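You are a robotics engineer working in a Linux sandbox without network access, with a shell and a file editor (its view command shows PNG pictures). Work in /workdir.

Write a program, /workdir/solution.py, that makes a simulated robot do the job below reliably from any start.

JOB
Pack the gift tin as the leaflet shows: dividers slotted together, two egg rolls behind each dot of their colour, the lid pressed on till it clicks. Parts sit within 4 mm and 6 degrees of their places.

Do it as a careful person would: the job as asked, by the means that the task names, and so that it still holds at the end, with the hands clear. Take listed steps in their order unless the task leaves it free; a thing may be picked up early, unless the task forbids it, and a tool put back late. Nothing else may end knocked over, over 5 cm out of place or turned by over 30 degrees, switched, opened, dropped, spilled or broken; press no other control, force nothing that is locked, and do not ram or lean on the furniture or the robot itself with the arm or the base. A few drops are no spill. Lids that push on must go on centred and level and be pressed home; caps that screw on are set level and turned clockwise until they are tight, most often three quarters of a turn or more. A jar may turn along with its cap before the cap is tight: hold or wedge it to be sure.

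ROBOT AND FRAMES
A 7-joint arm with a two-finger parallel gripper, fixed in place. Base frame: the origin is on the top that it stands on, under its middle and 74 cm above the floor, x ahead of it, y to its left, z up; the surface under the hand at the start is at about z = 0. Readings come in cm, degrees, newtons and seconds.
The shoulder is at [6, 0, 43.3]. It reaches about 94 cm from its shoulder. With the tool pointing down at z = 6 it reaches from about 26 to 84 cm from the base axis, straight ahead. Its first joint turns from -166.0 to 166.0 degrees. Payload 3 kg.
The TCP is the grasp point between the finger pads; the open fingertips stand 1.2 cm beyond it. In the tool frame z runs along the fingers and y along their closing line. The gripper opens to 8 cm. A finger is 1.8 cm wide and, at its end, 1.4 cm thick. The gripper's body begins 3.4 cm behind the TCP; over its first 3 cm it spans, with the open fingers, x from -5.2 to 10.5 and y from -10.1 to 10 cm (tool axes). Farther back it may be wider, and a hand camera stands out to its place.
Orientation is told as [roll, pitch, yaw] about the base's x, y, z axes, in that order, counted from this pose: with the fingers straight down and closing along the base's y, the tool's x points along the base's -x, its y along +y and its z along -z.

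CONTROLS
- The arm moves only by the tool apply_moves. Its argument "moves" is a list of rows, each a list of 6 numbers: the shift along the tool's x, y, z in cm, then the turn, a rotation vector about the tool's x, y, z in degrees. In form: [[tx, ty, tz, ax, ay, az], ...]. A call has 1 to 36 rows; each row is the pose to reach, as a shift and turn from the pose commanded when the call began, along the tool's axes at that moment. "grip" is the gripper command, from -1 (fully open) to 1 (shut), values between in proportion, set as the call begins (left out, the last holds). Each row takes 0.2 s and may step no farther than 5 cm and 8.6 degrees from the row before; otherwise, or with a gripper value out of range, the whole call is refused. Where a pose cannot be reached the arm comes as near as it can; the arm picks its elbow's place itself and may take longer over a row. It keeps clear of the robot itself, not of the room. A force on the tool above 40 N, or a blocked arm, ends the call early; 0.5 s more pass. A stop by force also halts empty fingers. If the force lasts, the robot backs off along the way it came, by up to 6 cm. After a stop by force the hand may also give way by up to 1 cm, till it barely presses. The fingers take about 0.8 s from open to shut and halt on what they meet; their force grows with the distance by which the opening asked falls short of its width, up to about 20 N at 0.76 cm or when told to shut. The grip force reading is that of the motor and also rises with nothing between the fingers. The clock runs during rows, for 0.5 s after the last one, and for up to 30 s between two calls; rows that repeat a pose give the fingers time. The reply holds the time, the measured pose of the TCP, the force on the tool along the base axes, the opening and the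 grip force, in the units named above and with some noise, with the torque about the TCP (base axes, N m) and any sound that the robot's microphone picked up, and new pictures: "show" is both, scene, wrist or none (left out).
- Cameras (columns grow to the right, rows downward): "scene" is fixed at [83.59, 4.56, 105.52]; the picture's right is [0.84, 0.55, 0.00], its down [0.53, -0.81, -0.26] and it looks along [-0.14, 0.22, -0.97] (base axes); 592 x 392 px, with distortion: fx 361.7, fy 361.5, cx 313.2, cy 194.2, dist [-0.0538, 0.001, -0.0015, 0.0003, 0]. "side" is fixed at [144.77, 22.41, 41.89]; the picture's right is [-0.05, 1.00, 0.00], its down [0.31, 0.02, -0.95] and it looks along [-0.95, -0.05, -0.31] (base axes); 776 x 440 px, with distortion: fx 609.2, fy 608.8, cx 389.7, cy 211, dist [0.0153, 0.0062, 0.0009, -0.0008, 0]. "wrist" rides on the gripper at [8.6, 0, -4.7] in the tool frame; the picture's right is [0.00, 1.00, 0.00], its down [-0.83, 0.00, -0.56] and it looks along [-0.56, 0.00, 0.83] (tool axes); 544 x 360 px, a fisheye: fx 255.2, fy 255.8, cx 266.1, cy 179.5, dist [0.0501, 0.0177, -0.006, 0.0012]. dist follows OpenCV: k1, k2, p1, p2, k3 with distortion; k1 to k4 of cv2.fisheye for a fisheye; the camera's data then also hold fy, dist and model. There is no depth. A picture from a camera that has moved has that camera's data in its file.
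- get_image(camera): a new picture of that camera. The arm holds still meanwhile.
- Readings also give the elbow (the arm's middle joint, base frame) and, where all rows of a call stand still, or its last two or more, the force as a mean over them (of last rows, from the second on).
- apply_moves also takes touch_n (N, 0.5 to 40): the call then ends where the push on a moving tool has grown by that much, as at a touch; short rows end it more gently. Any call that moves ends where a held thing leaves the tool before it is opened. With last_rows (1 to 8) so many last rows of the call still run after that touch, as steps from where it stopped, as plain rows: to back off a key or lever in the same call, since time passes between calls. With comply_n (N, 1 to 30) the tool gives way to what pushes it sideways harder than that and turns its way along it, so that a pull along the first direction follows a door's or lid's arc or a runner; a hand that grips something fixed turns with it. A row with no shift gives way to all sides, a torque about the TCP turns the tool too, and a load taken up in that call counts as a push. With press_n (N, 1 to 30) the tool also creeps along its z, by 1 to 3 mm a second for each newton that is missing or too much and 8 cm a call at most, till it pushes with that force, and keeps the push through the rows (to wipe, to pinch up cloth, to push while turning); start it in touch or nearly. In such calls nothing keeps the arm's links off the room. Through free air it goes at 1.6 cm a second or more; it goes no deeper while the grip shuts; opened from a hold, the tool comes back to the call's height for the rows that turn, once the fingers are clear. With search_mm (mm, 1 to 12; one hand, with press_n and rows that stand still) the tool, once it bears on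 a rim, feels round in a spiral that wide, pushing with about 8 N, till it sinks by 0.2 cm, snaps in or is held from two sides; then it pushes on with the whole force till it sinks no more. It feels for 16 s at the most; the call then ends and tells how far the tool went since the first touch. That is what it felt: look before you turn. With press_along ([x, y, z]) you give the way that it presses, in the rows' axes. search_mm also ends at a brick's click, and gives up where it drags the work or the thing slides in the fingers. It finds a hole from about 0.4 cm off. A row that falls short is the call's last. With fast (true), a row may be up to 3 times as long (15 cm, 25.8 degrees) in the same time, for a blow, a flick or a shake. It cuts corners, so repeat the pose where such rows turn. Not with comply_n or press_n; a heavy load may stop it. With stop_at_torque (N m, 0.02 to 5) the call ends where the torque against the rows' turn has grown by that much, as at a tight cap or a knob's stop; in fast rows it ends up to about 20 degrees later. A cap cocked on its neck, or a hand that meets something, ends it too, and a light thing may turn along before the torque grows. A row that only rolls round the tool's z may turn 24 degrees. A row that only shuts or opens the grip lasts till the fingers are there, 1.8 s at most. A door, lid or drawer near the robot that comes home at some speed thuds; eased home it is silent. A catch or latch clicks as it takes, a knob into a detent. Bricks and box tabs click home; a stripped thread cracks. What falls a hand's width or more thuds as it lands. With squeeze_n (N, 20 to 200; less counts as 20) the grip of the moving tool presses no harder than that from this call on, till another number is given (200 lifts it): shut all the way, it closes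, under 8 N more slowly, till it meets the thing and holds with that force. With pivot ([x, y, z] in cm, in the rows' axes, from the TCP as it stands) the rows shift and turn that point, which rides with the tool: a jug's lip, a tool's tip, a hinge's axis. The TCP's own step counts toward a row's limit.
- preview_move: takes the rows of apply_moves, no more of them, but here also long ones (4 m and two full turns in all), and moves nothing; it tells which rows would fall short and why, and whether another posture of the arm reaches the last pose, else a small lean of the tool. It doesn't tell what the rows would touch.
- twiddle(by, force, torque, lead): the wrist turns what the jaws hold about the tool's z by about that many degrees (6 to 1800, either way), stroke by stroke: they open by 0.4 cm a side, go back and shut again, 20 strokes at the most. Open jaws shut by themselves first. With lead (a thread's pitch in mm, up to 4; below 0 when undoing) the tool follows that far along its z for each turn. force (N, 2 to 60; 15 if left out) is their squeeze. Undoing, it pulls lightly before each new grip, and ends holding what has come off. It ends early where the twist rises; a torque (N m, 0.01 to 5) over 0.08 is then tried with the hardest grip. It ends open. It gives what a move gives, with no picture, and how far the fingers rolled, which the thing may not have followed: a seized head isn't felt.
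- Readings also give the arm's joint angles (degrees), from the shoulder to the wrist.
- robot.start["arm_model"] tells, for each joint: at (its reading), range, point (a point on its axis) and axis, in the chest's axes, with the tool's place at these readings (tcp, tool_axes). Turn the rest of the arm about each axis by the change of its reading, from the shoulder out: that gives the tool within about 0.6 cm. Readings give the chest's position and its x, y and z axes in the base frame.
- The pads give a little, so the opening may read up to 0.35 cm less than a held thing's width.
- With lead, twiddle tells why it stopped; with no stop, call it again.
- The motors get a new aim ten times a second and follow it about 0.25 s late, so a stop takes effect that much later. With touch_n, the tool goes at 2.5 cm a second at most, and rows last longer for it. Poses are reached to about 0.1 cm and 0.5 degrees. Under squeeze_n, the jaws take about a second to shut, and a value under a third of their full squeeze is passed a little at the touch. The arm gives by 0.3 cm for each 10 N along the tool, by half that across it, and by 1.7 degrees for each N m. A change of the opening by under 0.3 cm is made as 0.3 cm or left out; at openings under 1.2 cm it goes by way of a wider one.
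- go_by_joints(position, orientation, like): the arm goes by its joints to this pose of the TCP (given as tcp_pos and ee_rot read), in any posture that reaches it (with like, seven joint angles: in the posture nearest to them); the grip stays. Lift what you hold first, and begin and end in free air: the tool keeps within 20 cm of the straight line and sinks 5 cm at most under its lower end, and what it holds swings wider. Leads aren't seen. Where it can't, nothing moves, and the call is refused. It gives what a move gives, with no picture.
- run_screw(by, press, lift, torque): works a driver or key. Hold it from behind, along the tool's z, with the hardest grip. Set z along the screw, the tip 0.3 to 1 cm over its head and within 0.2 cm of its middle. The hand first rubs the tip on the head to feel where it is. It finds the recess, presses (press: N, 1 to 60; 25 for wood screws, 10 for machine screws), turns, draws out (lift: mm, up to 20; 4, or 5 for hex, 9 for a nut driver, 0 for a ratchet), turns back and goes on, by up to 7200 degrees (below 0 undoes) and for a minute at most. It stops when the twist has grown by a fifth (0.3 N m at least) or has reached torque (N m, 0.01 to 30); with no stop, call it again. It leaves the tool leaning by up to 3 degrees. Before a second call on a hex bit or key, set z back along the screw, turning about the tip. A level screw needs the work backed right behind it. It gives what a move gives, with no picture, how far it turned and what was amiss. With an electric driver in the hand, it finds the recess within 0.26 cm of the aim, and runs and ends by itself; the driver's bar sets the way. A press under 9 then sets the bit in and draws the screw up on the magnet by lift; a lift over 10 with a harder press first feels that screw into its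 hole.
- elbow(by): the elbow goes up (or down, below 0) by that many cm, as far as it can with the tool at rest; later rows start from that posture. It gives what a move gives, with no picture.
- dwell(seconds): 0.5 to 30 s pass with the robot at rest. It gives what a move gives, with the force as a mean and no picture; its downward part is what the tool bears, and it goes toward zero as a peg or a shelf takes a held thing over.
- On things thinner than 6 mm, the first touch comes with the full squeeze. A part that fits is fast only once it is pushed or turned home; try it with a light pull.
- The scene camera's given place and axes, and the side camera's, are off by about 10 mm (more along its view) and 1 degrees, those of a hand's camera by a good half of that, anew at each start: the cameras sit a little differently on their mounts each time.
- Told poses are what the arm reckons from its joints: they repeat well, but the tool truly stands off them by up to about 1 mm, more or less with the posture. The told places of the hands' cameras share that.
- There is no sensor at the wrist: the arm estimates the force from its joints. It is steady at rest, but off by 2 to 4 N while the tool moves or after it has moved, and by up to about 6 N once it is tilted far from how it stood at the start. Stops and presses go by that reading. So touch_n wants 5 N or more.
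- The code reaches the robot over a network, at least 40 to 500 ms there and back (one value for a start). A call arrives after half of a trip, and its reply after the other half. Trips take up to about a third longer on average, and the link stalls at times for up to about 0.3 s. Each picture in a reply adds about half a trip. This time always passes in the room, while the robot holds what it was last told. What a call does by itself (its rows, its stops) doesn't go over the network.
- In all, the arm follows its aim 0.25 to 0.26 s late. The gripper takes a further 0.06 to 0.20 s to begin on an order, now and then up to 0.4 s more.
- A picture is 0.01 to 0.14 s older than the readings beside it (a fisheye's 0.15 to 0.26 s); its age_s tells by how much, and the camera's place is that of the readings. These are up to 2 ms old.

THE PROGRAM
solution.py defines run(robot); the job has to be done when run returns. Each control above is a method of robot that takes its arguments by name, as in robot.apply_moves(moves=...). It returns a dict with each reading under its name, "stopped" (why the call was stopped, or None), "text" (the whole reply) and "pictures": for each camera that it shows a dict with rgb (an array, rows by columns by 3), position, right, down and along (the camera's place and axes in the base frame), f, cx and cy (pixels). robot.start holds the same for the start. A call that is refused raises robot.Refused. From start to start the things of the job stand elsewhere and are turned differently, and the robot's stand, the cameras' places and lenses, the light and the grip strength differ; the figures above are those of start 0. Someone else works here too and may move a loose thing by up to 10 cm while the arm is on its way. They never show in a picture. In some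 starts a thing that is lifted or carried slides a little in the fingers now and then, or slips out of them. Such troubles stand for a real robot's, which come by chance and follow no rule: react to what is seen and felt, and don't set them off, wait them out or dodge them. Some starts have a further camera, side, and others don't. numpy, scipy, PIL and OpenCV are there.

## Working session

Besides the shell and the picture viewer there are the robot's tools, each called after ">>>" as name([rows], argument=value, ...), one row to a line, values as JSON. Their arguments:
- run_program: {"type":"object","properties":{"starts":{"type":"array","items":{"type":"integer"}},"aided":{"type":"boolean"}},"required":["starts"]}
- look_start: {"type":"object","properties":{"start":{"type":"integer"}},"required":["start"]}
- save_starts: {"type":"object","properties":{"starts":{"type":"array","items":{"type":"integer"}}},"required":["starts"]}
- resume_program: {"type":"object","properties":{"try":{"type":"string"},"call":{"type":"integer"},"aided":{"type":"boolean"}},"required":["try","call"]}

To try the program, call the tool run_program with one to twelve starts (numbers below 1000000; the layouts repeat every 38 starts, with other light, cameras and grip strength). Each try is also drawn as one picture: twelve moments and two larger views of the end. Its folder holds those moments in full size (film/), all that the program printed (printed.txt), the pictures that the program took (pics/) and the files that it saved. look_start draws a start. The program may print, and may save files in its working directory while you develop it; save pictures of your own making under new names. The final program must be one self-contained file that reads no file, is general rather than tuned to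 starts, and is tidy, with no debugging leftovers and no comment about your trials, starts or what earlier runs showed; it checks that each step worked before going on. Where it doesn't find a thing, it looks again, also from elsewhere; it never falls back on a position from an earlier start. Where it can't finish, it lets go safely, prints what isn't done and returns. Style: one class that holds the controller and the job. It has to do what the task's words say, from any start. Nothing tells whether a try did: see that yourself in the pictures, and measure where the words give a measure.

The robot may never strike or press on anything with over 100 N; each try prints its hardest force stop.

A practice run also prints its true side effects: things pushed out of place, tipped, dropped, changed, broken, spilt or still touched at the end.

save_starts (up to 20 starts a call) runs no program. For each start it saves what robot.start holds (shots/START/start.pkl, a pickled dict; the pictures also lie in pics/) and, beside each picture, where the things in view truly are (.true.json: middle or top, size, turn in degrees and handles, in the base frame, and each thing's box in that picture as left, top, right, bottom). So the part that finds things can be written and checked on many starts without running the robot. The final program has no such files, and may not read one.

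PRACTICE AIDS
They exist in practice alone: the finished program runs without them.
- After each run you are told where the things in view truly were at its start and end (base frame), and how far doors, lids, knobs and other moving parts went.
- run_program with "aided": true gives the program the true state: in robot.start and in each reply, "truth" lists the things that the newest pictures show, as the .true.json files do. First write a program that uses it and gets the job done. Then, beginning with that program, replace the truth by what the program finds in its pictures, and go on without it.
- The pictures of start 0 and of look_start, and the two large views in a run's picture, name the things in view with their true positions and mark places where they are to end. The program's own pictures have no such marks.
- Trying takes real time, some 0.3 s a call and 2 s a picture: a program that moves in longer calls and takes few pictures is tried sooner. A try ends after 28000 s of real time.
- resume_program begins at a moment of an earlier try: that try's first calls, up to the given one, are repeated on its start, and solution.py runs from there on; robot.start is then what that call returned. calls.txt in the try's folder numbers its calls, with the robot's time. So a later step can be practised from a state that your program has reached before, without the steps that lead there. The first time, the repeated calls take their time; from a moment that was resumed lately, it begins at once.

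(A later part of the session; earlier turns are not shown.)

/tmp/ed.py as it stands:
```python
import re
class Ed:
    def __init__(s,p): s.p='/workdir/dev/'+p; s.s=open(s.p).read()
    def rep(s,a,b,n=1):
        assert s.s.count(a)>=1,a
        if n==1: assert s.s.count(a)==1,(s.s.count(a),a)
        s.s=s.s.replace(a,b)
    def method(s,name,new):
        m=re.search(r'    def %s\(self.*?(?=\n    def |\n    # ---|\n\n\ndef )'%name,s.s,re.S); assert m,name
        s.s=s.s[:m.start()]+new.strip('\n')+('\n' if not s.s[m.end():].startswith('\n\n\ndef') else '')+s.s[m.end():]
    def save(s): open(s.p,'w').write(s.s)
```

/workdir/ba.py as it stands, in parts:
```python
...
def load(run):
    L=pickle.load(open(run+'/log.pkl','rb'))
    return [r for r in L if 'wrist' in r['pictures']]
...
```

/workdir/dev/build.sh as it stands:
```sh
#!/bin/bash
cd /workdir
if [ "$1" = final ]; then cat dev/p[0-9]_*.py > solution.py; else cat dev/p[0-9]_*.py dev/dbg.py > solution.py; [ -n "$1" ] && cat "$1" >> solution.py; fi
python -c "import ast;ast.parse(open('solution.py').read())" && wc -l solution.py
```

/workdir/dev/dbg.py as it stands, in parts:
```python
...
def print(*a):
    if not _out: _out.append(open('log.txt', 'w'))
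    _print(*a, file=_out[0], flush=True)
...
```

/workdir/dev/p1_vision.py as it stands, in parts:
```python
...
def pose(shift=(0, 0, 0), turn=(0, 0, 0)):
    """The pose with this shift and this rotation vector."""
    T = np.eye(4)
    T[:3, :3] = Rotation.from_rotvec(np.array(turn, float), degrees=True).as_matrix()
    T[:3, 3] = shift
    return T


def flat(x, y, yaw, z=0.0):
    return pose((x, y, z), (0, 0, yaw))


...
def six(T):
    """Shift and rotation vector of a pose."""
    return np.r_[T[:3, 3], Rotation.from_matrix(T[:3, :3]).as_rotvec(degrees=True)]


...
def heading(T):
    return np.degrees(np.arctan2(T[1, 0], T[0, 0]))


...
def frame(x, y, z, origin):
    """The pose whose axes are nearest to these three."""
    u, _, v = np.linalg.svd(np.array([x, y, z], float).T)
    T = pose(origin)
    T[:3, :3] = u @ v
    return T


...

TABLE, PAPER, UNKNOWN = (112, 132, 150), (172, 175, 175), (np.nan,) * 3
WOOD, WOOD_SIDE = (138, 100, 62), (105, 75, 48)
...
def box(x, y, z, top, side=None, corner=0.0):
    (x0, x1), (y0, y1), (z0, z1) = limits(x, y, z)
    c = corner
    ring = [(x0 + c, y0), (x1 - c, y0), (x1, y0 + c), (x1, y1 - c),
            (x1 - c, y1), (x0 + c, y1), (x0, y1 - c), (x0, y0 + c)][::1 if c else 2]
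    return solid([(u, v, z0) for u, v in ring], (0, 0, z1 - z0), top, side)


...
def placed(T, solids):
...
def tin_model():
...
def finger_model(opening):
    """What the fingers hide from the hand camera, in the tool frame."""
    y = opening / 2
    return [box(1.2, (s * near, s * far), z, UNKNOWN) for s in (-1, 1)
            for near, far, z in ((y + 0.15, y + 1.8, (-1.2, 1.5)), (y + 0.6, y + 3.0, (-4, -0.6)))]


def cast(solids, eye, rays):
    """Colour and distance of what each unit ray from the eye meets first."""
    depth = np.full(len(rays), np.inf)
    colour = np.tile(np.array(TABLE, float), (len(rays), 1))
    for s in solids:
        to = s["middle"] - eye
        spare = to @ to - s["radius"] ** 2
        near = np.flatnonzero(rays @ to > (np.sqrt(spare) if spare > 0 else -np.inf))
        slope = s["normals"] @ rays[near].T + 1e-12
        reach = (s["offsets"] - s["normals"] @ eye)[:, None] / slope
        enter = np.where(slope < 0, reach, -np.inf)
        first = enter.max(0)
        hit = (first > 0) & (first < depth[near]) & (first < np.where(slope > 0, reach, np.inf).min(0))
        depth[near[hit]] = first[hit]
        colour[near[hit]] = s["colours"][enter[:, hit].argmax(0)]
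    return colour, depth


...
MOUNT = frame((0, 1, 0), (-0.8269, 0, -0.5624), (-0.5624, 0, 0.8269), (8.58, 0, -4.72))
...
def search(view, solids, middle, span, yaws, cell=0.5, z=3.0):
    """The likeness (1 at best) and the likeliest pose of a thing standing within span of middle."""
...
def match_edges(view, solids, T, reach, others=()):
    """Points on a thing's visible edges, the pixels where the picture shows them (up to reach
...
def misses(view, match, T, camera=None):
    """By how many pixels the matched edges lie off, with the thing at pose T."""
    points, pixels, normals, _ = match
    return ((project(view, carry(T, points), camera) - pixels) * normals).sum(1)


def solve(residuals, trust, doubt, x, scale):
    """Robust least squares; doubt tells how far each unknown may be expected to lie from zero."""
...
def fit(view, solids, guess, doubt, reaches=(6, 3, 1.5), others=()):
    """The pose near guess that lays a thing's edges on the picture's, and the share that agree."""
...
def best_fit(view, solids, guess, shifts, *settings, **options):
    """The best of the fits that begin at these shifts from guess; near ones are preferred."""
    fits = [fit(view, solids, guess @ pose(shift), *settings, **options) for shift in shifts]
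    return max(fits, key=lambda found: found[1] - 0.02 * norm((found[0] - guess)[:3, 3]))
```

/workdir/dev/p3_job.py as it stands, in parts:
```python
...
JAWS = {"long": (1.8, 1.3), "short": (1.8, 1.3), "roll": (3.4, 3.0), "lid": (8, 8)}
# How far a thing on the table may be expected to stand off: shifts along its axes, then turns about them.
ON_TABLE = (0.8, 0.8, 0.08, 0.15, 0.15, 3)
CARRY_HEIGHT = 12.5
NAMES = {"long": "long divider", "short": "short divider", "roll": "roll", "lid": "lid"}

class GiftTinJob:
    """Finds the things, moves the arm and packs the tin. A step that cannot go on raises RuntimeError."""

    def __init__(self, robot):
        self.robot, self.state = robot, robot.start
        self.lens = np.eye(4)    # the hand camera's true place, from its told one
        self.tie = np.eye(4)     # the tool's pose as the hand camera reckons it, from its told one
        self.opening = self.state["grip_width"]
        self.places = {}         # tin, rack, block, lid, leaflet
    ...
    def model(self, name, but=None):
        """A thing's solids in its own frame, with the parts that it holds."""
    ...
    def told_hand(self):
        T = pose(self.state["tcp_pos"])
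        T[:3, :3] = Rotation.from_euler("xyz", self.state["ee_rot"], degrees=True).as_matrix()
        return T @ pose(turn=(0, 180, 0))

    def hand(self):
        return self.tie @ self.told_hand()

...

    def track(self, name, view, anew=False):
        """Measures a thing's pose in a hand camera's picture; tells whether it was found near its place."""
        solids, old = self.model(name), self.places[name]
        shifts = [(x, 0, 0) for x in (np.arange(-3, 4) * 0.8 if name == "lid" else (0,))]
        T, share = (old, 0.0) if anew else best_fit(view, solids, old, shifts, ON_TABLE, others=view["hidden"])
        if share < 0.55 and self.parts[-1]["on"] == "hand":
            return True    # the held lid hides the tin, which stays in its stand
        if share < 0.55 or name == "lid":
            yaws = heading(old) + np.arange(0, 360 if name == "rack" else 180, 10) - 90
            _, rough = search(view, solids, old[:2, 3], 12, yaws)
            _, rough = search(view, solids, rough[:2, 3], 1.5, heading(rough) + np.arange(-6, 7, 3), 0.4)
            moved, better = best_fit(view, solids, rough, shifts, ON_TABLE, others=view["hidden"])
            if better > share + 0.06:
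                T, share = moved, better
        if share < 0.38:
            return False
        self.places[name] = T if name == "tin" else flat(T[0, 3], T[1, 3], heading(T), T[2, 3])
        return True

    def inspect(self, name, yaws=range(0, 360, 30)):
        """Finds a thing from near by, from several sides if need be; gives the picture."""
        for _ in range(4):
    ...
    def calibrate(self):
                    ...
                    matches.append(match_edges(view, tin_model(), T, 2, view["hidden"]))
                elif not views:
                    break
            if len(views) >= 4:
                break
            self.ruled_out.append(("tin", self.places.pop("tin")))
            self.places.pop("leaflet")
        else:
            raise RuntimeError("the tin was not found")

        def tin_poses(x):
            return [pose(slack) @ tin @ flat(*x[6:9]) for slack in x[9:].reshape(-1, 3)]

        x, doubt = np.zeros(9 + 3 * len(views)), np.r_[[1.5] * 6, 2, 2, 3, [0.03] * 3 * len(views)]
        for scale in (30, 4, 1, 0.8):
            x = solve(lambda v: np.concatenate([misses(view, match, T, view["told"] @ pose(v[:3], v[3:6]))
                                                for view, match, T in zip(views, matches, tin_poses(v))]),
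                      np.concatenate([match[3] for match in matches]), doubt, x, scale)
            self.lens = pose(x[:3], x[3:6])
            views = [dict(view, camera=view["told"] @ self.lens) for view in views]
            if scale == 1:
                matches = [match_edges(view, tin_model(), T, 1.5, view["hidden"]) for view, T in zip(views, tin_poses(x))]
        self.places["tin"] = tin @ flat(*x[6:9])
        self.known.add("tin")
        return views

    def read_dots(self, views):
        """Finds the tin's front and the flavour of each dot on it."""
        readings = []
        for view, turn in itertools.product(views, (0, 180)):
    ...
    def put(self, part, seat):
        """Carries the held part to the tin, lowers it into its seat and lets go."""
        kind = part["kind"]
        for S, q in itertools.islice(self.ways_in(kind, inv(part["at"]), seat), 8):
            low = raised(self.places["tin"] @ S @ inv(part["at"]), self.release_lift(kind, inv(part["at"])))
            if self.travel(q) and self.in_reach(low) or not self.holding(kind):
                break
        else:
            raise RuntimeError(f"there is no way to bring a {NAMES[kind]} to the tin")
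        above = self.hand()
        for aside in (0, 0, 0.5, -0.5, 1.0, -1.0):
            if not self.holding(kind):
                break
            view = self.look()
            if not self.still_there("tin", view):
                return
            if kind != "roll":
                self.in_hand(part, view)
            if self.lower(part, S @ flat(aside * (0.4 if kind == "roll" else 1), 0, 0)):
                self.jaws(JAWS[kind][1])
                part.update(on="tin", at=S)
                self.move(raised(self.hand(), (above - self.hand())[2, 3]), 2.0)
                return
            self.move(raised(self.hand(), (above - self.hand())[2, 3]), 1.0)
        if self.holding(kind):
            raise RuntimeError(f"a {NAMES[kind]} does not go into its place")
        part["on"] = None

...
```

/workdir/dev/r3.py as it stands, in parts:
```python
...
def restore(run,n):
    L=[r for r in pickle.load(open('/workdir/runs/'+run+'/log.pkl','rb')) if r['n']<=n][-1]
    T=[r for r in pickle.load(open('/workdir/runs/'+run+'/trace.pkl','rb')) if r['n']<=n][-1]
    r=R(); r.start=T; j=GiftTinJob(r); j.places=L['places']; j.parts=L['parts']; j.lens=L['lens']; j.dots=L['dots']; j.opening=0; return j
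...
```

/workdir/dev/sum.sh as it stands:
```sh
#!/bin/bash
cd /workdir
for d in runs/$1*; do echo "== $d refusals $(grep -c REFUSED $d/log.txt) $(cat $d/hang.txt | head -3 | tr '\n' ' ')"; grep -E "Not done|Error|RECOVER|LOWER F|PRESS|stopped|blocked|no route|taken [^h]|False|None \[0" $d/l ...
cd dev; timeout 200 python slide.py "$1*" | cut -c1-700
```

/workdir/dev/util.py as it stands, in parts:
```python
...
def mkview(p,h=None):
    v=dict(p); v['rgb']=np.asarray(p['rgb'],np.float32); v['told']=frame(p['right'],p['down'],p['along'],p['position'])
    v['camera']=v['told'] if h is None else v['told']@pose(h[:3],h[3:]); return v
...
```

View /workdir/v/a.png

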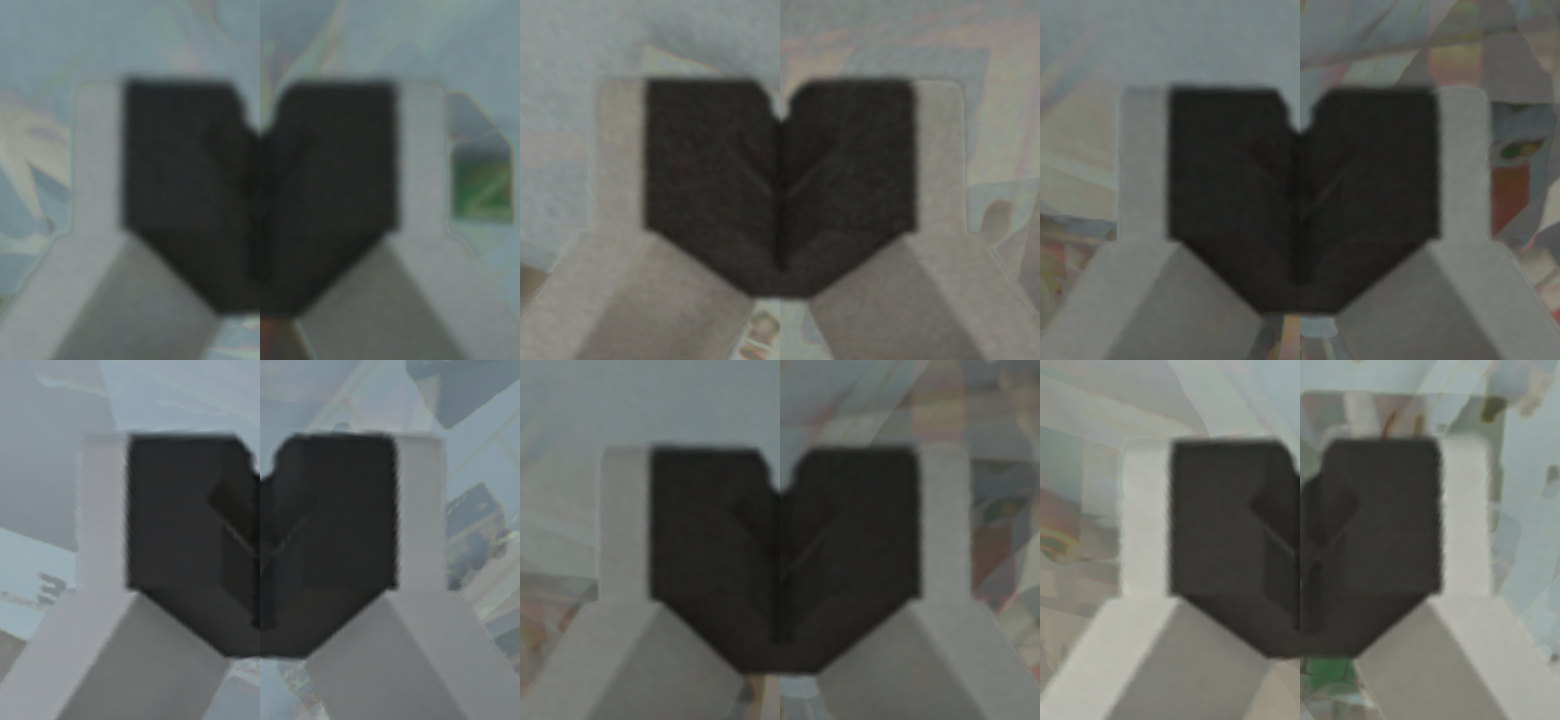

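```bash
cd /tmp; cat > e4.py <<'E'
from ed import Ed
e=Ed('p1_vision.py')
e.rep('''def cast(solids''','''def pad_model():
    """The outer corners of the dark pads of the wide open fingers, in the tool frame."""
    return [box((0.89, 0.9), (s * 4.4, s * 4.97), (-0.1, 0.97), RUBBER) for s in (-1, 1)]


def cast(solids''')
e.rep('TABLE, PAPER, UNKNOWN = (112, 132, 150), (172, 175, 175), (np.nan,) * 3','TABLE, PAPER, RUBBER, UNKNOWN = (112, 132, 150), (172, 175, 175), (35, 40, 45), (np.nan,) * 3')
e.save()
e=Ed('p3_job.py')
e.rep('''            raise RuntimeError("the tin was not found")

        def tin_poses(x):
            return [pose(slack) @ tin @ flat(*x[6:9]) for slack in x[9:].reshape(-1, 3)]

        x, doubt = np.zeros(9 + 3 * len(views)), np.r_[[1.5] * 6, 2, 2, 3, [0.03] * 3 * len(views)]
        for scale in (30, 4, 1, 0.8):
            x = solve(lambda v: np.concatenate([misses(view, match, T, view["told"] @ pose(v[:3], v[3:6]))
                                                for view, match, T in zip(views, matches, tin_poses(v))]),
                      np.concatenate([match[3] for match in matches]), doubt, x, scale)
            self.lens = pose(x[:3], x[3:6])
            views = [dict(view, camera=view["told"] @ self.lens) for view in views]
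            if scale == 1:
                matches = [match_edges(view, tin_model(), T, 1.5, view["hidden"]) for view, T in zip(views, tin_poses(x))]
''','''            raise RuntimeError("the tin was not found")
        return self.adjust(views, matches, tin)

    def adjust(self, views, matches, tin):
        """Fits the camera's mount and the tin's place to the tin's edges, then to the finger pads' as well."""
        tools = [view["told"] @ inv(MOUNT) for view in views]

        def poses(x):
            return [pose(slack) @ tin @ flat(*x[6:9]) for slack in x[9:].reshape(-1, 3)] + tools

        x, doubt = np.zeros(9 + 3 * len(views)), np.r_[[1.5] * 6, 2, 2, 3, [0.03] * 3 * len(views)]
        for scale, reach in ((30, 0), (4, 0), (1, 6), (4, 2), (1, 0), (0.8, 0)):
            x = solve(lambda v: np.concatenate([misses(view, match, T, view["told"] @ pose(v[:3], v[3:6]))
                                                for view, match, T in zip(views * 2, matches, poses(v))]),
                      np.concatenate([match[3] for match in matches]), doubt, x, scale)
            self.lens = pose(x[:3], x[3:6])
            views = [dict(view, camera=view["told"] @ self.lens) for view in views]
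            if reach:
                matches = [match_edges(view, tin_model(), T, 1.5, view["hidden"]) for view, T in zip(views, poses(x))]
                matches += [match_edges(view, pad_model(), T, reach) for view, T in zip(views, tools)]
''')
e.save()
E
python e4.py; cd /workdir/dev; cat > t14.py <<'E'
from r3 import *
import glob,re
from multiprocessing import Pool
def one(f):
    run=f.split('/')[-2]; L=pickle.load(open(f,'rb'))
    if len(L)<30: return ''
    n=int(re.search(r'\[#(\d+) t\d+\] calibrate',open(f.replace('.pkl','.txt')).read()).group(1))
    V=[r for r in L if r['n']<=n][-6:]; after=[r for r in L if r['n']>n]; old=after[0]['lens']; tin0=after[0]['places']['tin']
    j=restore(run,n); views=[];matches=[]
    for r in V:
        v=mkview(r['pic']); v['hidden']=placed(r['hand'],finger_model(8)); v2=dict(v,camera=v['told']@old)
        T,sh=fit(v2,tin_model(),tin0,(1,1,1,1,1,3),(7,4,2),v['hidden'])
        if sh>0.45: views.append(v); matches.append(match_edges(v2,tin_model(),T,2,v['hidden']))
    vs=j.adjust(views,matches,tin0); out='%s dlens %s dtin %s'%(run[4:],six(inv(old)@j.lens),six(inv(tin0)@j.places['tin'])[[0,1,5]])
    m=[match_edges(v,pad_model(),v['told']@inv(MOUNT),2) for v in vs]; e=np.concatenate([misses(v,k,v['told']@inv(MOUNT)) for v,k in zip(vs,m)]); w=np.concatenate([k[3] for k in m])
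    out+=' pad %.2f/%d'%(np.sqrt((e**2*w).sum()/w.sum()),w.sum())
    # scatter of tin measurements and errors of rack/block/lid against truth
    for lens,tin in ((old,tin0),(j.lens,j.places['tin'])):
        D=[]
        for r in after[::2]:
            if norm((r['hand']-tin0)[:2,3])>9 or r['parts'][-1]['on']=='hand': continue
            k=restore.__globals__['GiftTinJob'](j.robot); k.places=r['places']; k.parts=r['parts']; k.dots=r['dots']; k.state=r['state']; k.tie=r['hand']@inv(k.told_hand())
            v=mkview(r['pic']); v['camera']=v['told']@lens
            T,sh=fit(v,k.model('tin'),r['places']['tin'],ON_TABLE,others=placed(k.hand(),k.model('hand'))); D.append(six(inv(tin)@T)[[0,1,2,5]])
        out+=' %s'%np.sqrt(np.mean(np.square(D),0))
    return out
with Pool(4) as p:
    for o in p.imap(one,sorted(glob.glob('/workdir/runs/02[7-9]*/log.pkl'))): print(o,flush=True)
E
nproc; OMP_NUM_THREADS=1 OPENBLAS_NUM_THREADS=1 timeout 400 python t14.py
```

```text
2
start11 dlens [-0.11  0.04 -0.04  0.09  0.22 -0.01] dtin [ 0.   -0.    0.03] pad 0.32/168 [0.03 0.05 0.05 0.16] [0.03 0.04 0.07 0.16]
start16 dlens [-0.06 -0.01 -0.02 -0.02  0.11 -0.07] dtin [ 0.   -0.    0.08] pad 0.26/184 [0.03 0.03 0.04 0.23] [0.03 0.03 0.04 0.23]

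start30 dlens [-0.02  0.04  0.03  0.09  0.03 -0.08] dtin [-0.  -0.   0.1] pad 0.26/204 [0.06 0.06 0.06 0.36] [0.05 0.05 0.06 0.36]
start31 dlens [-0.08  0.03 -0.    0.06  0.17  0.06] dtin [ 0.   -0.   -0.05] pad 0.25/192 [0.05 0.03 0.04 0.17] [0.04 0.04 0.05 0.14]
start19 dlens [-0.04 -0.03 -0.   -0.06  0.07 -0.04] dtin [ 0.   -0.    0.05] pad 0.20/188 [0.03 0.03 0.03 0.15] [0.03 0.03 0.03 0.14]
start22 dlens [-0.22 -0.08 -0.06 -0.17  0.47  0.05] dtin [ 0.02  0.   -0.07] pad 0.37/159 [0.08 0.12 0.1  0.28] [0.05 0.09 0.12 0.14]
start27 dlens [-0.04  0.05  0.02  0.11  0.08  0.01] dtin [-0.   -0.   -0.01] pad 0.30/182 [0.07 0.03 0.06 0.12] [0.06 0.03 0.06 0.1 ]
start37 dlens [-0.03  0.03 -0.01  0.07  0.06 -0.06] dtin [-0.    0.    0.08] pad 0.23/198 [0.05 0.04 0.07 0.16] [0.05 0.04 0.08 0.15]
start6 dlens [-0.07  0.02 -0.02  0.04  0.15  0.  ] dtin [ 0.   -0.    0.02] pad 0.25/188 [0.03 0.03 0.05 0.09] [0.04 0.04 0.06 0.11]
start8 dlens [-0.06  0.07 -0.04  0.14  0.13 -0.02] dtin [ 0.   -0.    0.04] pad 0.32/214 [0.03 0.04 0.04 0.26] [0.04 0.04 0.06 0.27]
```

```bash
cd /tmp; cat > e5.py <<'E'
from ed import Ed
e=Ed('p3_job.py')
e.method('track','''    def track(self, name, view, anew=False):
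        """Measures a thing's pose in a hand camera's picture; tells whether it was found near its place."""
        solids, old = self.model(name), self.places[name]
        if name == "tin" and not anew:
            T, share = fit(view, solids, old, IN_STAND, others=view["hidden"])
            if share > 0.25:
                self.places[name] = T
            return share > 0.25 or self.parts[-1]["on"] == "hand"    # the held lid may hide the tin
        shifts = [(x, 0, 0) for x in (np.arange(-3, 4) * 0.8 if name == "lid" else (0,))]
        T, share = (old, 0.0) if anew else best_fit(view, solids, old, shifts, ON_TABLE, others=view["hidden"])
        if share < 0.55 or name == "lid":
            yaws = heading(old) + np.arange(0, 360 if name == "rack" else 180, 10) - 90
            _, rough = search(view, solids, old[:2, 3], 12, yaws)
            _, rough = search(view, solids, rough[:2, 3], 1.5, heading(rough) + np.arange(-6, 7, 3), 0.4)
            moved, better = best_fit(view, solids, rough, shifts, ON_TABLE, others=view["hidden"])
            if better > share + 0.06:
                T, share = moved, better
        if share > 0.38:
            self.places[name] = flat(T[0, 3], T[1, 3], heading(T), T[2, 3])
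        return share > 0.38
''')
e.rep('''# How far a thing on the table may be expected to stand off: shifts along its axes, then turns about them.
ON_TABLE = (0.8, 0.8, 0.08, 0.15, 0.15, 3)
''','''# How far a thing may be expected to stand off: shifts along its axes, then turns about them.
ON_TABLE, IN_STAND = (0.8, 0.8, 0.08, 0.15, 0.15, 3), (0.2, 0.2, 0.08, 0.15, 0.15, 0.6)
# Steps along and across a part by which it is tried aside when it does not go into its seat.
NUDGES = {"long": (0.15, 0.2), "short": (0.45, 0.1), "roll": (0.2, 0.2), "lid": (0.15, 0.15)}
''')
e.rep('for aside in (0, 0, 0.5, -0.5, 1.0, -1.0):','for steps in ((0, 0), (0, 0), (1, 0), (-1, 0), (0, 1), (0, -1), (2, 0), (-2, 0), (0, 2), (0, -2)):')
e.rep('S @ flat(aside * (0.4 if kind == "roll" else 1), 0, 0)','S @ flat(*np.multiply(steps, NUDGES[kind]), 0)')
e.save()
E
python e5.py; cd /workdir; dev/build.sh; python - <<'E'
import glob,re,numpy as np
for f in sorted(glob.glob('runs/*/log.txt')):
    for l in open(f):
        m=re.search(r'track (\w+)  True \[(.*?)\] \[(.*?)\]',l)
        if m:
            v=np.array(m.group(3).split(),float)
            if np.hypot(*v[:2])>0.6: print(f[5:16],l.strip()[:120])
E
```

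```text
1370 solution.py
023_start21 [#498 t839] track lid  True [0.48, 0.96] [ 4.19 -0.02  0.03  0.    0.    0.05]
028_start37 [#528 t906] track lid  True [0.96, 0.61] [ 0.93  0.13 -0.    0.    0.    7.96]
```

>>> run_program(starts=[12,24,29,35,14,13,7,26], aided=true)

```text
start 12: the program ran to its end; ended at 893 s after 560 calls; force stops 0; side effects: none; picture: runs/029_start12/film.png
truly, at the start (base frame, cm): long divider middle [27.3, 19.5, 5.1], turned -2.0 degrees; short divider middle [20.8, 11.2, 5.1], turned 88.0 degrees; short divider middle [25.0, 11.1, 5.1], turned 88.0 degrees; short divider middle [29.2, 11.0, 5.1], turned 88.0 degrees; short divider middle [33.4, 10.8, 5.1], turned 88.0 degrees; plain egg roll middle [77.9, 31.2, 5.1], turned -94.0 degrees; plain egg roll middle [72.9, 26.1, 5.1], turned -47.0 degrees; cocoa egg roll middle [86.7, 25.2, 5.1], turned 0.0 degrees; cocoa egg roll middle [68.7, 31.8, 5.1], turned 47.0 degrees; green tea egg roll middle [68.3, 26.4, 5.1], turned 94.0 degrees; green tea egg roll middle [82.5, 30.9, 5.1], turned 141.0 degrees; strawberry egg roll middle [77.5, 25.8, 5.1], turned -172.0 degrees; strawberry egg roll middle [87.1, 30.6, 5.1], turned -125.0 degrees; black sesame egg roll middle [73.3, 31.5, 5.1], turned -78.0 degrees; black sesame egg roll middle [82.1, 25.5, 5.1], turned -31.0 degrees; gift tin lid middle [36.6, 31.0, 2.2], turned 0.0 degrees
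truly, at the end (base frame, cm): long divider middle [48.0, 21.9, 5.4], turned 0.0 degrees; short divider middle [51.9, 21.9, 5.4], turned 90.0 degrees; short divider middle [49.2, 21.9, 5.4], turned 90.0 degrees; short divider middle [46.6, 21.9, 5.4], turned 90.0 degrees; short divider middle [44.0, 21.9, 5.4], turned 90.0 degrees; plain egg roll middle [42.7, 20.6, 5.8], turned -180.0 degrees; plain egg roll middle [42.8, 23.1, 5.8], turned 0.0 degrees; cocoa egg roll middle [45.3, 23.1, 5.8], turned -116.0 degrees; cocoa egg roll middle [45.4, 20.4, 5.8], turned -9.0 degrees; green tea egg roll middle [47.9, 23.0, 5.8], turned 68.0 degrees; green tea egg roll middle [48.0, 20.5, 5.8], turned 10.0 degrees; strawberry egg roll middle [50.7, 23.1, 5.8], turned 147.0 degrees; strawberry egg roll middle [50.6, 20.5, 5.8], turned 105.0 degrees; black sesame egg roll middle [53.3, 20.5, 5.8], turned -119.0 degrees; black sesame egg roll middle [53.3, 23.1, 5.8], turned -72.0 degrees; gift tin lid middle [48.0, 21.9, 8.4], turned 0.0 degrees

start 24: the program ran to its end; ended at 857 s after 592 calls; force stops 0; side effects: none; picture: runs/029_start24/film.png
truly, at the start (base frame, cm): long divider middle [24.2, 19.9, 5.1], turned 6.0 degrees; short divider middle [18.8, 10.8, 5.1], turned 96.0 degrees; short divider middle [23.0, 11.3, 5.1], turned 96.0 degrees; short divider middle [27.2, 11.7, 5.1], turned 96.0 degrees; short divider middle [31.4, 12.2, 5.1], turned 96.0 degrees; plain egg roll middle [72.5, 22.7, 5.1], turned -76.0 degrees; plain egg roll middle [69.3, 16.4, 5.1], turned -29.0 degrees; cocoa egg roll middle [82.7, 19.7, 5.1], turned 18.0 degrees; cocoa egg roll middle [63.6, 20.6, 5.1], turned 65.0 degrees; green tea egg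 roll middle [64.9, 15.3, 5.1], turned 112.0 degrees; green tea egg roll middle [77.0, 23.8, 5.1], turned 159.0 degrees; strawberry egg roll middle [73.8, 17.5, 5.1], turned -154.0 degrees; strawberry egg roll middle [81.5, 24.9, 5.1], turned -107.0 degrees; black sesame egg roll middle [68.1, 21.7, 5.1], turned -60.0 degrees; black sesame egg roll middle [78.3, 18.6, 5.1], turned -13.0 degrees; gift tin lid middle [26.4, 32.3, 2.2], turned -18.0 degrees
truly, at the end (base frame, cm): long divider middle [48.1, 21.9, 5.4], turned 0.0 degrees; short divider middle [52.0, 21.9, 5.4], turned 90.0 degrees; short divider middle [49.5, 21.8, 5.4], turned 90.0 degrees; short divider middle [46.8, 21.9, 5.4], turned 90.0 degrees; short divider middle [44.2, 21.9, 5.4], turned 90.0 degrees; plain egg roll middle [42.8, 20.5, 5.8], turned -15.0 degrees; plain egg roll middle [42.8, 23.2, 5.8], turned 31.0 degrees; cocoa egg roll middle [45.4, 23.1, 5.8], turned -60.0 degrees; cocoa egg roll middle [45.4, 20.5, 5.8], turned 96.0 degrees; green tea egg roll middle [48.0, 23.1, 5.8], turned 143.0 degrees; green tea egg roll middle [48.0, 20.5, 5.8], turned 130.0 degrees; strawberry egg roll middle [50.7, 23.2, 5.8], turned 177.0 degrees; strawberry egg roll middle [50.7, 20.5, 5.8], turned -166.0 degrees; black sesame egg roll middle [53.3, 20.5, 5.8], turned -29.0 degrees; black sesame egg roll middle [53.3, 23.1, 5.8], turned -58.0 degrees; gift tin lid middle [48.1, 21.8, 8.5], turned 0.0 degrees

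start 29: the program ran to its end; ended at 986 s after 565 calls; force stops 0; side effects: none; picture: runs/029_start29/film.png
truly, at the start (base frame, cm): long divider middle [29.3, -4.6, 5.1], turned -53.0 degrees; short divider middle [18.7, -4.6, 5.1], turned 37.0 degrees; short divider middle [21.3, -7.9, 5.1], turned 37.0 degrees; short divider middle [23.8, -11.3, 5.1], turned 37.0 degrees; short divider middle [26.3, -14.7, 5.1], turned 37.0 degrees; plain egg roll middle [68.0, -42.4, 5.1], turned -128.0 degrees; plain egg roll middle [61.0, -43.9, 5.1], turned -81.0 degrees; cocoa egg roll middle [72.0, -52.3, 5.1], turned -34.0 degrees; cocoa egg roll middle [60.7, -36.8, 5.1], turned 13.0 degrees; green tea egg roll middle [57.4, -41.1, 5.1], turned 60.0 degrees; green tea egg roll middle [71.6, -45.2, 5.1], turned 107.0 degrees; strawberry egg roll middle [64.7, -46.7, 5.1], turned 154.0 degrees; strawberry egg roll middle [75.3, -48.0, 5.1], turned -159.0 degrees; black sesame egg roll middle [64.3, -39.6, 5.1], turned -112.0 degrees; black sesame egg roll middle [68.3, -49.5, 5.1], turned -65.0 degrees; gift tin lid middle [42.4, 6.9, 2.2], turned -23.0 degrees
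truly, at the end (base frame, cm): long divider middle [49.4, -18.6, 5.4], turned 135.0 degrees; short divider middle [52.2, -21.4, 5.4], turned 45.0 degrees; short divider middle [50.3, -19.5, 5.4], turned 46.0 degrees; short divider middle [48.4, -17.7, 5.4], turned 45.0 degrees; short divider middle [46.6, -15.8, 5.4], turned 45.0 degrees; plain egg roll middle [46.5, -14.0, 5.8], turned -60.0 degrees; plain egg roll middle [44.7, -15.8, 5.8], turned -12.0 degrees; cocoa egg roll middle [46.6, -17.7, 5.8], turned -161.0 degrees; cocoa egg roll middle [48.4, -15.8, 5.8], turned 66.0 degrees; green tea egg roll middle [48.4, -19.6, 5.8], turned 113.0 degrees; green tea egg roll middle [50.2, -17.7, 5.8], turned 55.0 degrees; strawberry egg roll middle [50.2, -21.4, 5.8], turned 117.0 degrees; strawberry egg roll middle [52.2, -19.5, 5.8], turned 89.0 degrees; black sesame egg roll middle [54.0, -21.4, 5.8], turned -59.0 degrees; black sesame egg roll middle [52.2, -23.3, 5.8], turned -102.0 degrees; gift tin lid middle [49.4, -18.6, 8.5], turned -45.0 degrees

start 35: the program ran to its end; ended at 749 s after 531 calls; force stops 0; side effects: none; picture: runs/029_start35/film.png
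truly, at the start (base frame, cm): long divider middle [25.5, 58.2, 5.1], turned -96.0 degrees; short divider middle [17.7, 65.4, 5.1], turned -6.0 degrees; short divider middle [17.3, 61.2, 5.1], turned -6.0 degrees; short divider middle [16.8, 57.0, 5.1], turned -6.0 degrees; short divider middle [16.4, 52.8, 5.1], turned -6.0 degrees; plain egg roll middle [31.7, 8.9, 5.1], turned -176.0 degrees; plain egg roll middle [26.0, 13.1, 5.1], turned -129.0 degrees; cocoa egg roll middle [26.9, -0.7, 5.1], turned -82.0 degrees; cocoa egg roll middle [31.1, 18.0, 5.1], turned -35.0 degrees; green tea egg roll middle [25.7, 17.7, 5.1], turned 12.0 degrees; green tea egg roll middle [32.0, 4.3, 5.1], turned 59.0 degrees; strawberry egg roll middle [26.3, 8.5, 5.1], turned 106.0 degrees; strawberry egg roll middle [32.3, -0.3, 5.1], turned 153.0 degrees; black sesame egg roll middle [31.4, 13.5, 5.1], turned -160.0 degrees; black sesame egg roll middle [26.6, 3.9, 5.1], turned -113.0 degrees; gift tin lid middle [38.4, 51.0, 2.2], turned -102.0 degrees
truly, at the end (base frame, cm): long divider middle [26.8, 37.1, 5.4], turned -90.0 degrees; short divider middle [26.8, 41.0, 5.4], turned 0.0 degrees; short divider middle [26.8, 38.4, 5.4], turned -1.0 degrees; short divider middle [26.8, 35.8, 5.4], turned 0.0 degrees; short divider middle [26.8, 33.1, 5.4], turned -1.0 degrees; plain egg roll middle [28.1, 42.3, 5.8], turned -121.0 degrees; plain egg roll middle [25.5, 42.3, 5.8], turned -88.0 degrees; cocoa egg roll middle [25.5, 39.7, 5.8], turned 3.0 degrees; cocoa egg roll middle [28.1, 39.7, 5.8], turned -10.0 degrees; green tea egg roll middle [25.5, 37.0, 5.8], turned 22.0 degrees; green tea egg roll middle [28.0, 37.0, 5.8], turned 100.0 degrees; strawberry egg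 roll middle [25.4, 34.4, 5.8], turned 149.0 degrees; strawberry egg roll middle [28.1, 34.4, 5.8], turned -151.0 degrees; black sesame egg roll middle [28.1, 31.7, 5.8], turned -150.0 degrees; black sesame egg roll middle [25.4, 31.8, 5.8], turned -88.0 degrees; gift tin lid middle [26.8, 37.0, 8.5], turned -90.0 degrees

start 14: the program ran to its end; ended at 743 s after 544 calls; force stops 0; side effects: none; picture: runs/029_start14/film.png
truly, at the start (base frame, cm): long divider middle [28.4, 32.8, 5.1], turned 5.0 degrees; short divider middle [22.9, 23.7, 5.1], turned 95.0 degrees; short divider middle [27.1, 24.1, 5.1], turned 95.0 degrees; short divider middle [31.3, 24.5, 5.1], turned 95.0 degrees; short divider middle [35.4, 24.9, 5.1], turned 95.0 degrees; plain egg roll middle [77.9, 17.7, 5.1], turned -95.0 degrees; plain egg roll middle [72.8, 12.7, 5.1], turned -48.0 degrees; cocoa egg roll middle [86.6, 11.5, 5.1], turned -1.0 degrees; cocoa egg roll middle [68.7, 18.5, 5.1], turned 46.0 degrees; green tea egg roll middle [68.2, 13.1, 5.1], turned 93.0 degrees; green tea egg roll middle [82.4, 17.3, 5.1], turned 140.0 degrees; strawberry egg roll middle [77.4, 12.3, 5.1], turned -173.0 degrees; strawberry egg roll middle [87.0, 16.9, 5.1], turned -126.0 degrees; black sesame egg roll middle [73.3, 18.1, 5.1], turned -79.0 degrees; black sesame egg roll middle [82.0, 11.9, 5.1], turned -32.0 degrees; gift tin lid middle [28.8, 41.4, 2.2], turned 2.0 degrees
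truly, at the end (base frame, cm): long divider middle [53.1, 26.8, 5.4], turned 0.0 degrees; short divider middle [57.1, 26.8, 5.4], turned 90.0 degrees; short divider middle [54.4, 26.7, 5.4], turned 90.0 degrees; short divider middle [51.8, 26.7, 5.4], turned 90.0 degrees; short divider middle [49.1, 26.8, 5.4], turned 90.0 degrees; plain egg roll middle [47.7, 28.1, 5.8], turned -105.0 degrees; plain egg roll middle [47.8, 25.5, 5.8], turned 1.0 degrees; cocoa egg roll middle [50.4, 25.6, 5.8], turned -40.0 degrees; cocoa egg roll middle [50.4, 28.2, 5.8], turned 81.0 degrees; green tea egg roll middle [53.0, 25.4, 5.8], turned 98.0 degrees; green tea egg roll middle [53.0, 28.1, 5.8], turned 117.0 degrees; strawberry egg roll middle [55.7, 25.5, 5.8], turned 178.0 degrees; strawberry egg roll middle [55.7, 28.1, 5.8], turned -166.0 degrees; black sesame egg roll middle [58.3, 28.1, 5.8], turned -74.0 degrees; black sesame egg roll middle [58.4, 25.5, 5.8], turned 33.0 degrees; gift tin lid middle [53.1, 26.7, 8.4], turned 0.0 degrees

start 13: the program ran to its end; ended at 829 s after 550 calls; force stops 0; side effects: none; picture: runs/029_start13/film.png
truly, at the start (base frame, cm): long divider middle [27.2, 58.7, 5.1], turned -112.0 degrees; short divider middle [21.7, 67.7, 5.1], turned -22.0 degrees; short divider middle [20.1, 63.8, 5.1], turned -22.0 degrees; short divider middle [18.5, 60.0, 5.1], turned -22.0 degrees; short divider middle [17.0, 56.1, 5.1], turned -22.0 degrees; plain egg roll middle [35.9, 11.1, 5.1], turned -179.0 degrees; plain egg roll middle [30.5, 15.6, 5.1], turned -132.0 degrees; cocoa egg roll middle [30.6, 1.8, 5.1], turned -85.0 degrees; cocoa egg roll middle [35.8, 20.3, 5.1], turned -38.0 degrees; green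 tea egg roll middle [30.4, 20.2, 5.1], turned 9.0 degrees; green tea egg roll middle [36.0, 6.5, 5.1], turned 56.0 degrees; strawberry egg roll middle [30.5, 11.0, 5.1], turned 103.0 degrees; strawberry egg roll middle [36.0, 1.9, 5.1], turned 150.0 degrees; black sesame egg roll middle [35.9, 15.7, 5.1], turned -163.0 degrees; black sesame egg roll middle [30.6, 6.4, 5.1], turned -116.0 degrees; gift tin lid middle [40.4, 64.2, 2.2], turned -77.0 degrees
truly, at the end (base frame, cm): long divider middle [26.7, 37.0, 5.4], turned -90.0 degrees; short divider middle [26.7, 40.9, 5.4], turned 0.0 degrees; short divider middle [26.8, 38.3, 5.4], turned 0.0 degrees; short divider middle [26.8, 35.7, 5.4], turned 0.0 degrees; short divider middle [26.8, 33.0, 5.4], turned 0.0 degrees; plain egg roll middle [28.0, 42.2, 5.8], turned -165.0 degrees; plain egg roll middle [25.5, 42.3, 5.8], turned -103.0 degrees; cocoa egg roll middle [25.6, 39.6, 5.8], turned 4.0 degrees; cocoa egg roll middle [28.1, 39.6, 5.8], turned -9.0 degrees; green tea egg roll middle [25.5, 37.0, 5.8], turned 23.0 degrees; green tea egg roll middle [28.1, 37.0, 5.8], turned 86.0 degrees; strawberry egg roll middle [25.6, 34.4, 5.8], turned 132.0 degrees; strawberry egg roll middle [28.1, 34.3, 5.8], turned -166.0 degrees; black sesame egg roll middle [28.0, 31.7, 5.8], turned -150.0 degrees; black sesame egg roll middle [25.5, 31.8, 5.8], turned -101.0 degrees; gift tin lid middle [26.8, 37.0, 8.4], turned -90.0 degrees

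start 7: the program ran to its end; ended at 776 s after 554 calls; force stops 0; side effects: none; picture: runs/029_start7/film.png
truly, at the start (base frame, cm): long divider middle [28.0, 33.2, 5.1], turned 5.0 degrees; short divider middle [22.5, 24.1, 5.1], turned 95.0 degrees; short divider middle [26.7, 24.5, 5.1], turned 95.0 degrees; short divider middle [30.9, 24.9, 5.1], turned 95.0 degrees; short divider middle [35.0, 25.3, 5.1], turned 95.0 degrees; plain egg roll middle [80.3, 19.1, 5.1], turned -120.0 degrees; plain egg roll middle [73.7, 16.7, 5.1], turned -73.0 degrees; cocoa egg roll middle [85.6, 9.8, 5.1], turned -26.0 degrees; cocoa egg roll middle [72.4, 23.7, 5.1], turned 21.0 degrees; green tea egg roll middle [69.7, 19.0, 5.1], turned 68.0 degrees; green tea egg roll middle [84.3, 16.8, 5.1], turned 115.0 degrees; strawberry egg roll middle [77.6, 14.4, 5.1], turned 162.0 degrees; strawberry egg roll middle [88.3, 14.5, 5.1], turned -151.0 degrees; black sesame egg roll middle [76.4, 21.4, 5.1], turned -104.0 degrees; black sesame egg roll middle [81.6, 12.1, 5.1], turned -57.0 degrees; gift tin lid middle [30.7, 48.3, 2.2], turned 20.0 degrees
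truly, at the end (base frame, cm): long divider middle [53.1, 26.8, 5.4], turned 0.0 degrees; short divider middle [57.1, 26.8, 5.4], turned 90.0 degrees; short divider middle [54.4, 26.8, 5.4], turned 90.0 degrees; short divider middle [51.7, 26.8, 5.4], turned 90.0 degrees; short divider middle [49.1, 26.8, 5.4], turned 90.0 degrees; plain egg roll middle [47.8, 28.1, 5.8], turned -150.0 degrees; plain egg roll middle [47.8, 25.5, 5.8], turned -13.0 degrees; cocoa egg roll middle [50.5, 25.6, 5.8], turned -75.0 degrees; cocoa egg roll middle [50.4, 28.1, 5.8], turned 66.0 degrees; green tea egg roll middle [53.1, 25.4, 5.8], turned 53.0 degrees; green tea egg roll middle [53.1, 28.1, 5.8], turned 86.0 degrees; strawberry egg roll middle [55.7, 25.4, 5.8], turned 149.0 degrees; strawberry egg roll middle [55.8, 28.1, 5.8], turned 135.0 degrees; black sesame egg roll middle [58.3, 28.1, 5.8], turned -119.0 degrees; black sesame egg roll middle [58.3, 25.4, 5.8], turned -86.0 degrees; gift tin lid middle [53.1, 26.8, 8.5], turned 0.0 degrees

start 26: the program ran to its end; ended at 769 s after 547 calls; force stops 0; side effects: none; picture: runs/029_start26/film.png
truly, at the start (base frame, cm): long divider middle [26.5, 30.8, 5.1], turned 21.0 degrees; short divider middle [23.5, 20.6, 5.1], turned 111.0 degrees; short divider middle [27.5, 22.1, 5.1], turned 111.0 degrees; short divider middle [31.4, 23.6, 5.1], turned 111.0 degrees; short divider middle [35.3, 25.1, 5.1], turned 111.0 degrees; plain egg roll middle [76.0, 18.8, 5.1], turned -87.0 degrees; plain egg roll middle [71.6, 13.2, 5.1], turned -40.0 degrees; cocoa egg roll middle [85.4, 13.8, 5.1], turned 7.0 degrees; cocoa egg roll middle [66.8, 18.4, 5.1], turned 54.0 degrees; green tea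 egg roll middle [67.0, 13.0, 5.1], turned 101.0 degrees; green tea egg roll middle [80.6, 19.0, 5.1], turned 148.0 degrees; strawberry egg roll middle [76.2, 13.4, 5.1], turned -165.0 degrees; strawberry egg roll middle [85.2, 19.2, 5.1], turned -118.0 degrees; black sesame egg roll middle [71.4, 18.6, 5.1], turned -71.0 degrees; black sesame egg roll middle [80.8, 13.6, 5.1], turned -24.0 degrees; gift tin lid middle [28.3, 40.6, 2.2], turned -2.0 degrees
truly, at the end (base frame, cm): long divider middle [53.2, 26.8, 5.4], turned 0.0 degrees; short divider middle [57.1, 26.8, 5.4], turned 90.0 degrees; short divider middle [54.5, 26.8, 5.4], turned 90.0 degrees; short divider middle [51.8, 26.8, 5.4], turned 90.0 degrees; short divider middle [49.1, 26.8, 5.4], turned 90.0 degrees; plain egg roll middle [47.8, 25.5, 5.8], turned -105.0 degrees; plain egg roll middle [47.8, 28.1, 5.8], turned 17.0 degrees; cocoa egg roll middle [50.4, 28.1, 5.8], turned -27.0 degrees; cocoa egg roll middle [50.5, 25.5, 5.8], turned 51.0 degrees; green tea egg roll middle [53.0, 28.2, 5.8], turned 128.0 degrees; green tea egg roll middle [53.0, 25.5, 5.8], turned 130.0 degrees; strawberry egg roll middle [55.7, 28.2, 5.8], turned -123.0 degrees; strawberry egg roll middle [55.7, 25.6, 5.8], turned -165.0 degrees; black sesame egg roll middle [58.3, 25.6, 5.8], turned -44.0 degrees; black sesame egg roll middle [58.3, 28.2, 5.8], turned -27.0 degrees; gift tin lid middle [53.1, 26.8, 8.4], turned 0.0 degrees
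```

```bash
cd /workdir; sed -i 's/ | grep -v "TAKE"/ | grep -vE "TAKE|in row (8|2[0-9]): the force"/' dev/sum.sh; dev/sum.sh 029
```

```text
== runs/029_start12 refusals 2 
== runs/029_start13 refusals 0 
  #540 apply t810 [-0.04 -0.06  0.28  0.    0.    0.  ] p[26.75 36.83  9.16] F[0.1 0.3 0.9] w5.87/17.9 stopped in row 2: the force on the tool changed by as much as was a
== runs/029_start14 refusals 0 
== runs/029_start24 refusals 0 
  #582 apply t839 [ 0.01 -0.01  0.29  0.    0.   -0.  ] p[48.1  21.83  9.23] F[ 0.9 -2.1  1.8] w5.89/16.2 stopped in row 2: the force on the tool changed by as much as wa
== runs/029_start26 refusals 0 
  #227 apply t344 [0 0 0 0 0 0] p[76.01 18.68  7.84] F[-2.6 -2.2  1.8] w1.87/1.4 stopped in row 1: the held thing left the tool; the commanded pose is now the measured on
== runs/029_start29 refusals 5 
== runs/029_start35 refusals 0 
== runs/029_start7 refusals 0 
  #373 apply t523 [0 0 0 0 0 0] p[69.66 19.12  7.83] F[0.8 0.4 1.1] w1.83/0.7 stopped in row 1: the held thing left the tool; the commanded pose is now the measured one  
029_start12 517 #218 plain egg go_by z25 d[0.1 0.  0.3] w1.94/0.7  | #295 cocoa egg apply z18 d[ 0.  -0.3  0. ] w1.86/1.0  | #455 strawberr apply z19 d[-0.  -0.3  0.1] w1.90/1.9 
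029_start13 510 #201 plain egg apply z19 d[0.  0.  0.3] w1.91/0.9  | #205 plain egg go_by z20 d[-0.1  0.   0.3] w1.91/0.1 
029_start14 505 
029_start24 552 #60 short div go_by z25 d[-0.2  0.   0.2] w0.16/26.8  | #300 cocoa egg go_by z20 d[-0.   0.1  0.3] w1.90/0.5 
029_start26 508 
029_start29 520 #422 strawberr apply z18 d[-0.1 -0.2  0.1] w1.91/0.6 
029_start35 492 
029_start7 515 #306 cocoa egg go_by z32 d[ 0.  -0.   0.3] w1.91/0.9  | #317 cocoa egg apply z14 d[-0.   0.   0.3] w1.91/0.1  | #420 strawberr apply z18 d[ 0.  -0.2  0.2] w1.87/1.5 
```

```bash
cd /workdir; cat > dev/snap.py <<'E'
import pickle,glob,sys,numpy as np
for f in sorted(glob.glob('/workdir/runs/%s*/trace.pkl'%sys.argv[1])):
    T=pickle.load(open(f,'rb'))
    P=[r for r in T if r['args'].get('touch_n',0)>30]
    if not P: continue
    lid=[t for r in T[-3:] for t in r.get('truth',[]) if 'lid' in t['name']]
    print(f[14:25],[(r['n']-T[-1]['n'],r['heard'],r['args'].get('touch_n') or r['args'].get('grip')) for r in T if r.get('heard')],'press',[(r['tcp_pos'][2],round(r['force'][2])) for r in P],lid[-1]['centre'] if lid else '',lid[-1]['tilt'] if lid else '')
E
python dev/snap.py '02[3-9]'; python - <<'E'
import pickle
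T=pickle.load(open('/workdir/runs/029_start13/trace.pkl','rb'))
print([r['text'] for r in T if r['args'].get('touch_n',0)>30][0][:900].split('truth')[0])
print([t for r in T[-3:] for t in r.get('truth',[]) if 'lid' in t['name']][-1])
E
cat runs/029_start13/printed.txt
```

```text
023_start21 [(-2, 'snap', 32)] press [(11.73, 29)] [48.0, 21.8, 8.4] 0
023_start3/ [(-2, 'snap', 32)] press [(11.75, 26)] [53.0, 26.8, 8.4] 0
027_start11 [(-2, 'snap', 32)] press [(11.69, 27)] [26.8, 37.1, 8.4] 0
027_start16 [(-9, 'snap', -1.0)] press [(11.87, 5)] [26.9, 37.1, 8.5] 0
027_start31 [(-9, 'snap', -1.0)] press [(11.84, 5)] [48.1, 21.8, 8.5] 0
028_start19 [(-9, 'snap', -1.0)] press [(11.86, 12)] [26.8, 27.0, 8.5] 0
028_start22 [(-2, 'snap', 32)] press [(11.78, 0)] [16.9, 37.0, 8.4] 0
028_start27 [(-2, 'snap', 32)] press [(11.73, 6)] [31.0, -6.9, 8.4] 0
028_start37 [(-2, 'snap', 32)] press [(11.72, 4)] [48.1, 21.8, 8.4] 0
028_start6/ [(-9, 'snap', -1.0)] press [(11.81, 27)] [53.0, 26.8, 8.5] 0
028_start8/ [(-2, 'snap', 32)] press [(11.76, 3)] [48.1, 21.9, 8.4] 0
029_start12 [(-2, 'snap', 32)] press [(11.8, 4)] [48.0, 21.9, 8.4] 0
029_start13 [(-2, 'snap', 32)] press [(11.65, 27)] [26.8, 37.0, 8.4] 0
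029_start14 [(-2, 'snap', 32)] press [(11.68, 23)] [53.1, 26.7, 8.4] 0
029_start24 [(-9, 'snap', -1.0)] press [(11.87, 4)] [48.1, 21.8, 8.5] 0
029_start26 [(-2, 'snap', 32)] press [(11.7, 28)] [53.1, 26.8, 8.4] 0
029_start29 [(-10, 'snap', -1.0)] press [(11.78, 29)] [49.4, -18.6, 8.5] 0
029_start35 [(-9, 'snap', -1.0)] press [(11.85, 6)] [26.8, 37.0, 8.5] 0
029_start7/ [(-9, 'snap', -1.0)] press [(11.81, 26)] [53.1, 26.8, 8.5] 0
clock: 825.7
tcp_pos: [26.7, 36.96, 11.65]
ee_rot: [-0.2, -0.1, 90.0]
force: [-3.7, -6.0, 26.7]
torque: [-0.04, 0.17, 0.08]
grip_width: 0.0
gripper_force: 0.1
joint angles: [60.4, 23.0, 0.1, 148.9, -1.3, 7.9, -28.2]
elbow: [15.8, 17.4, 69.2]
joints allow a turn about the tool's z of: [200.0, -230.0]
chest position: [-0.02, -0.02, 43.29]
chest axes: [[1.0, 0.0, 0.0002], [0.0, 1.0, 0.0003], [-0.0002, -0.0003, 1.0]]
heard: snap
{'name': 'gift tin lid', 'centre': [26.8, 37.0, 8.4], 'size': [14.0, 5.9, 4.3], 'yaw': -90.0, 'tilt': 0, 'foot_top_z': [6.2, 10.5]}
```

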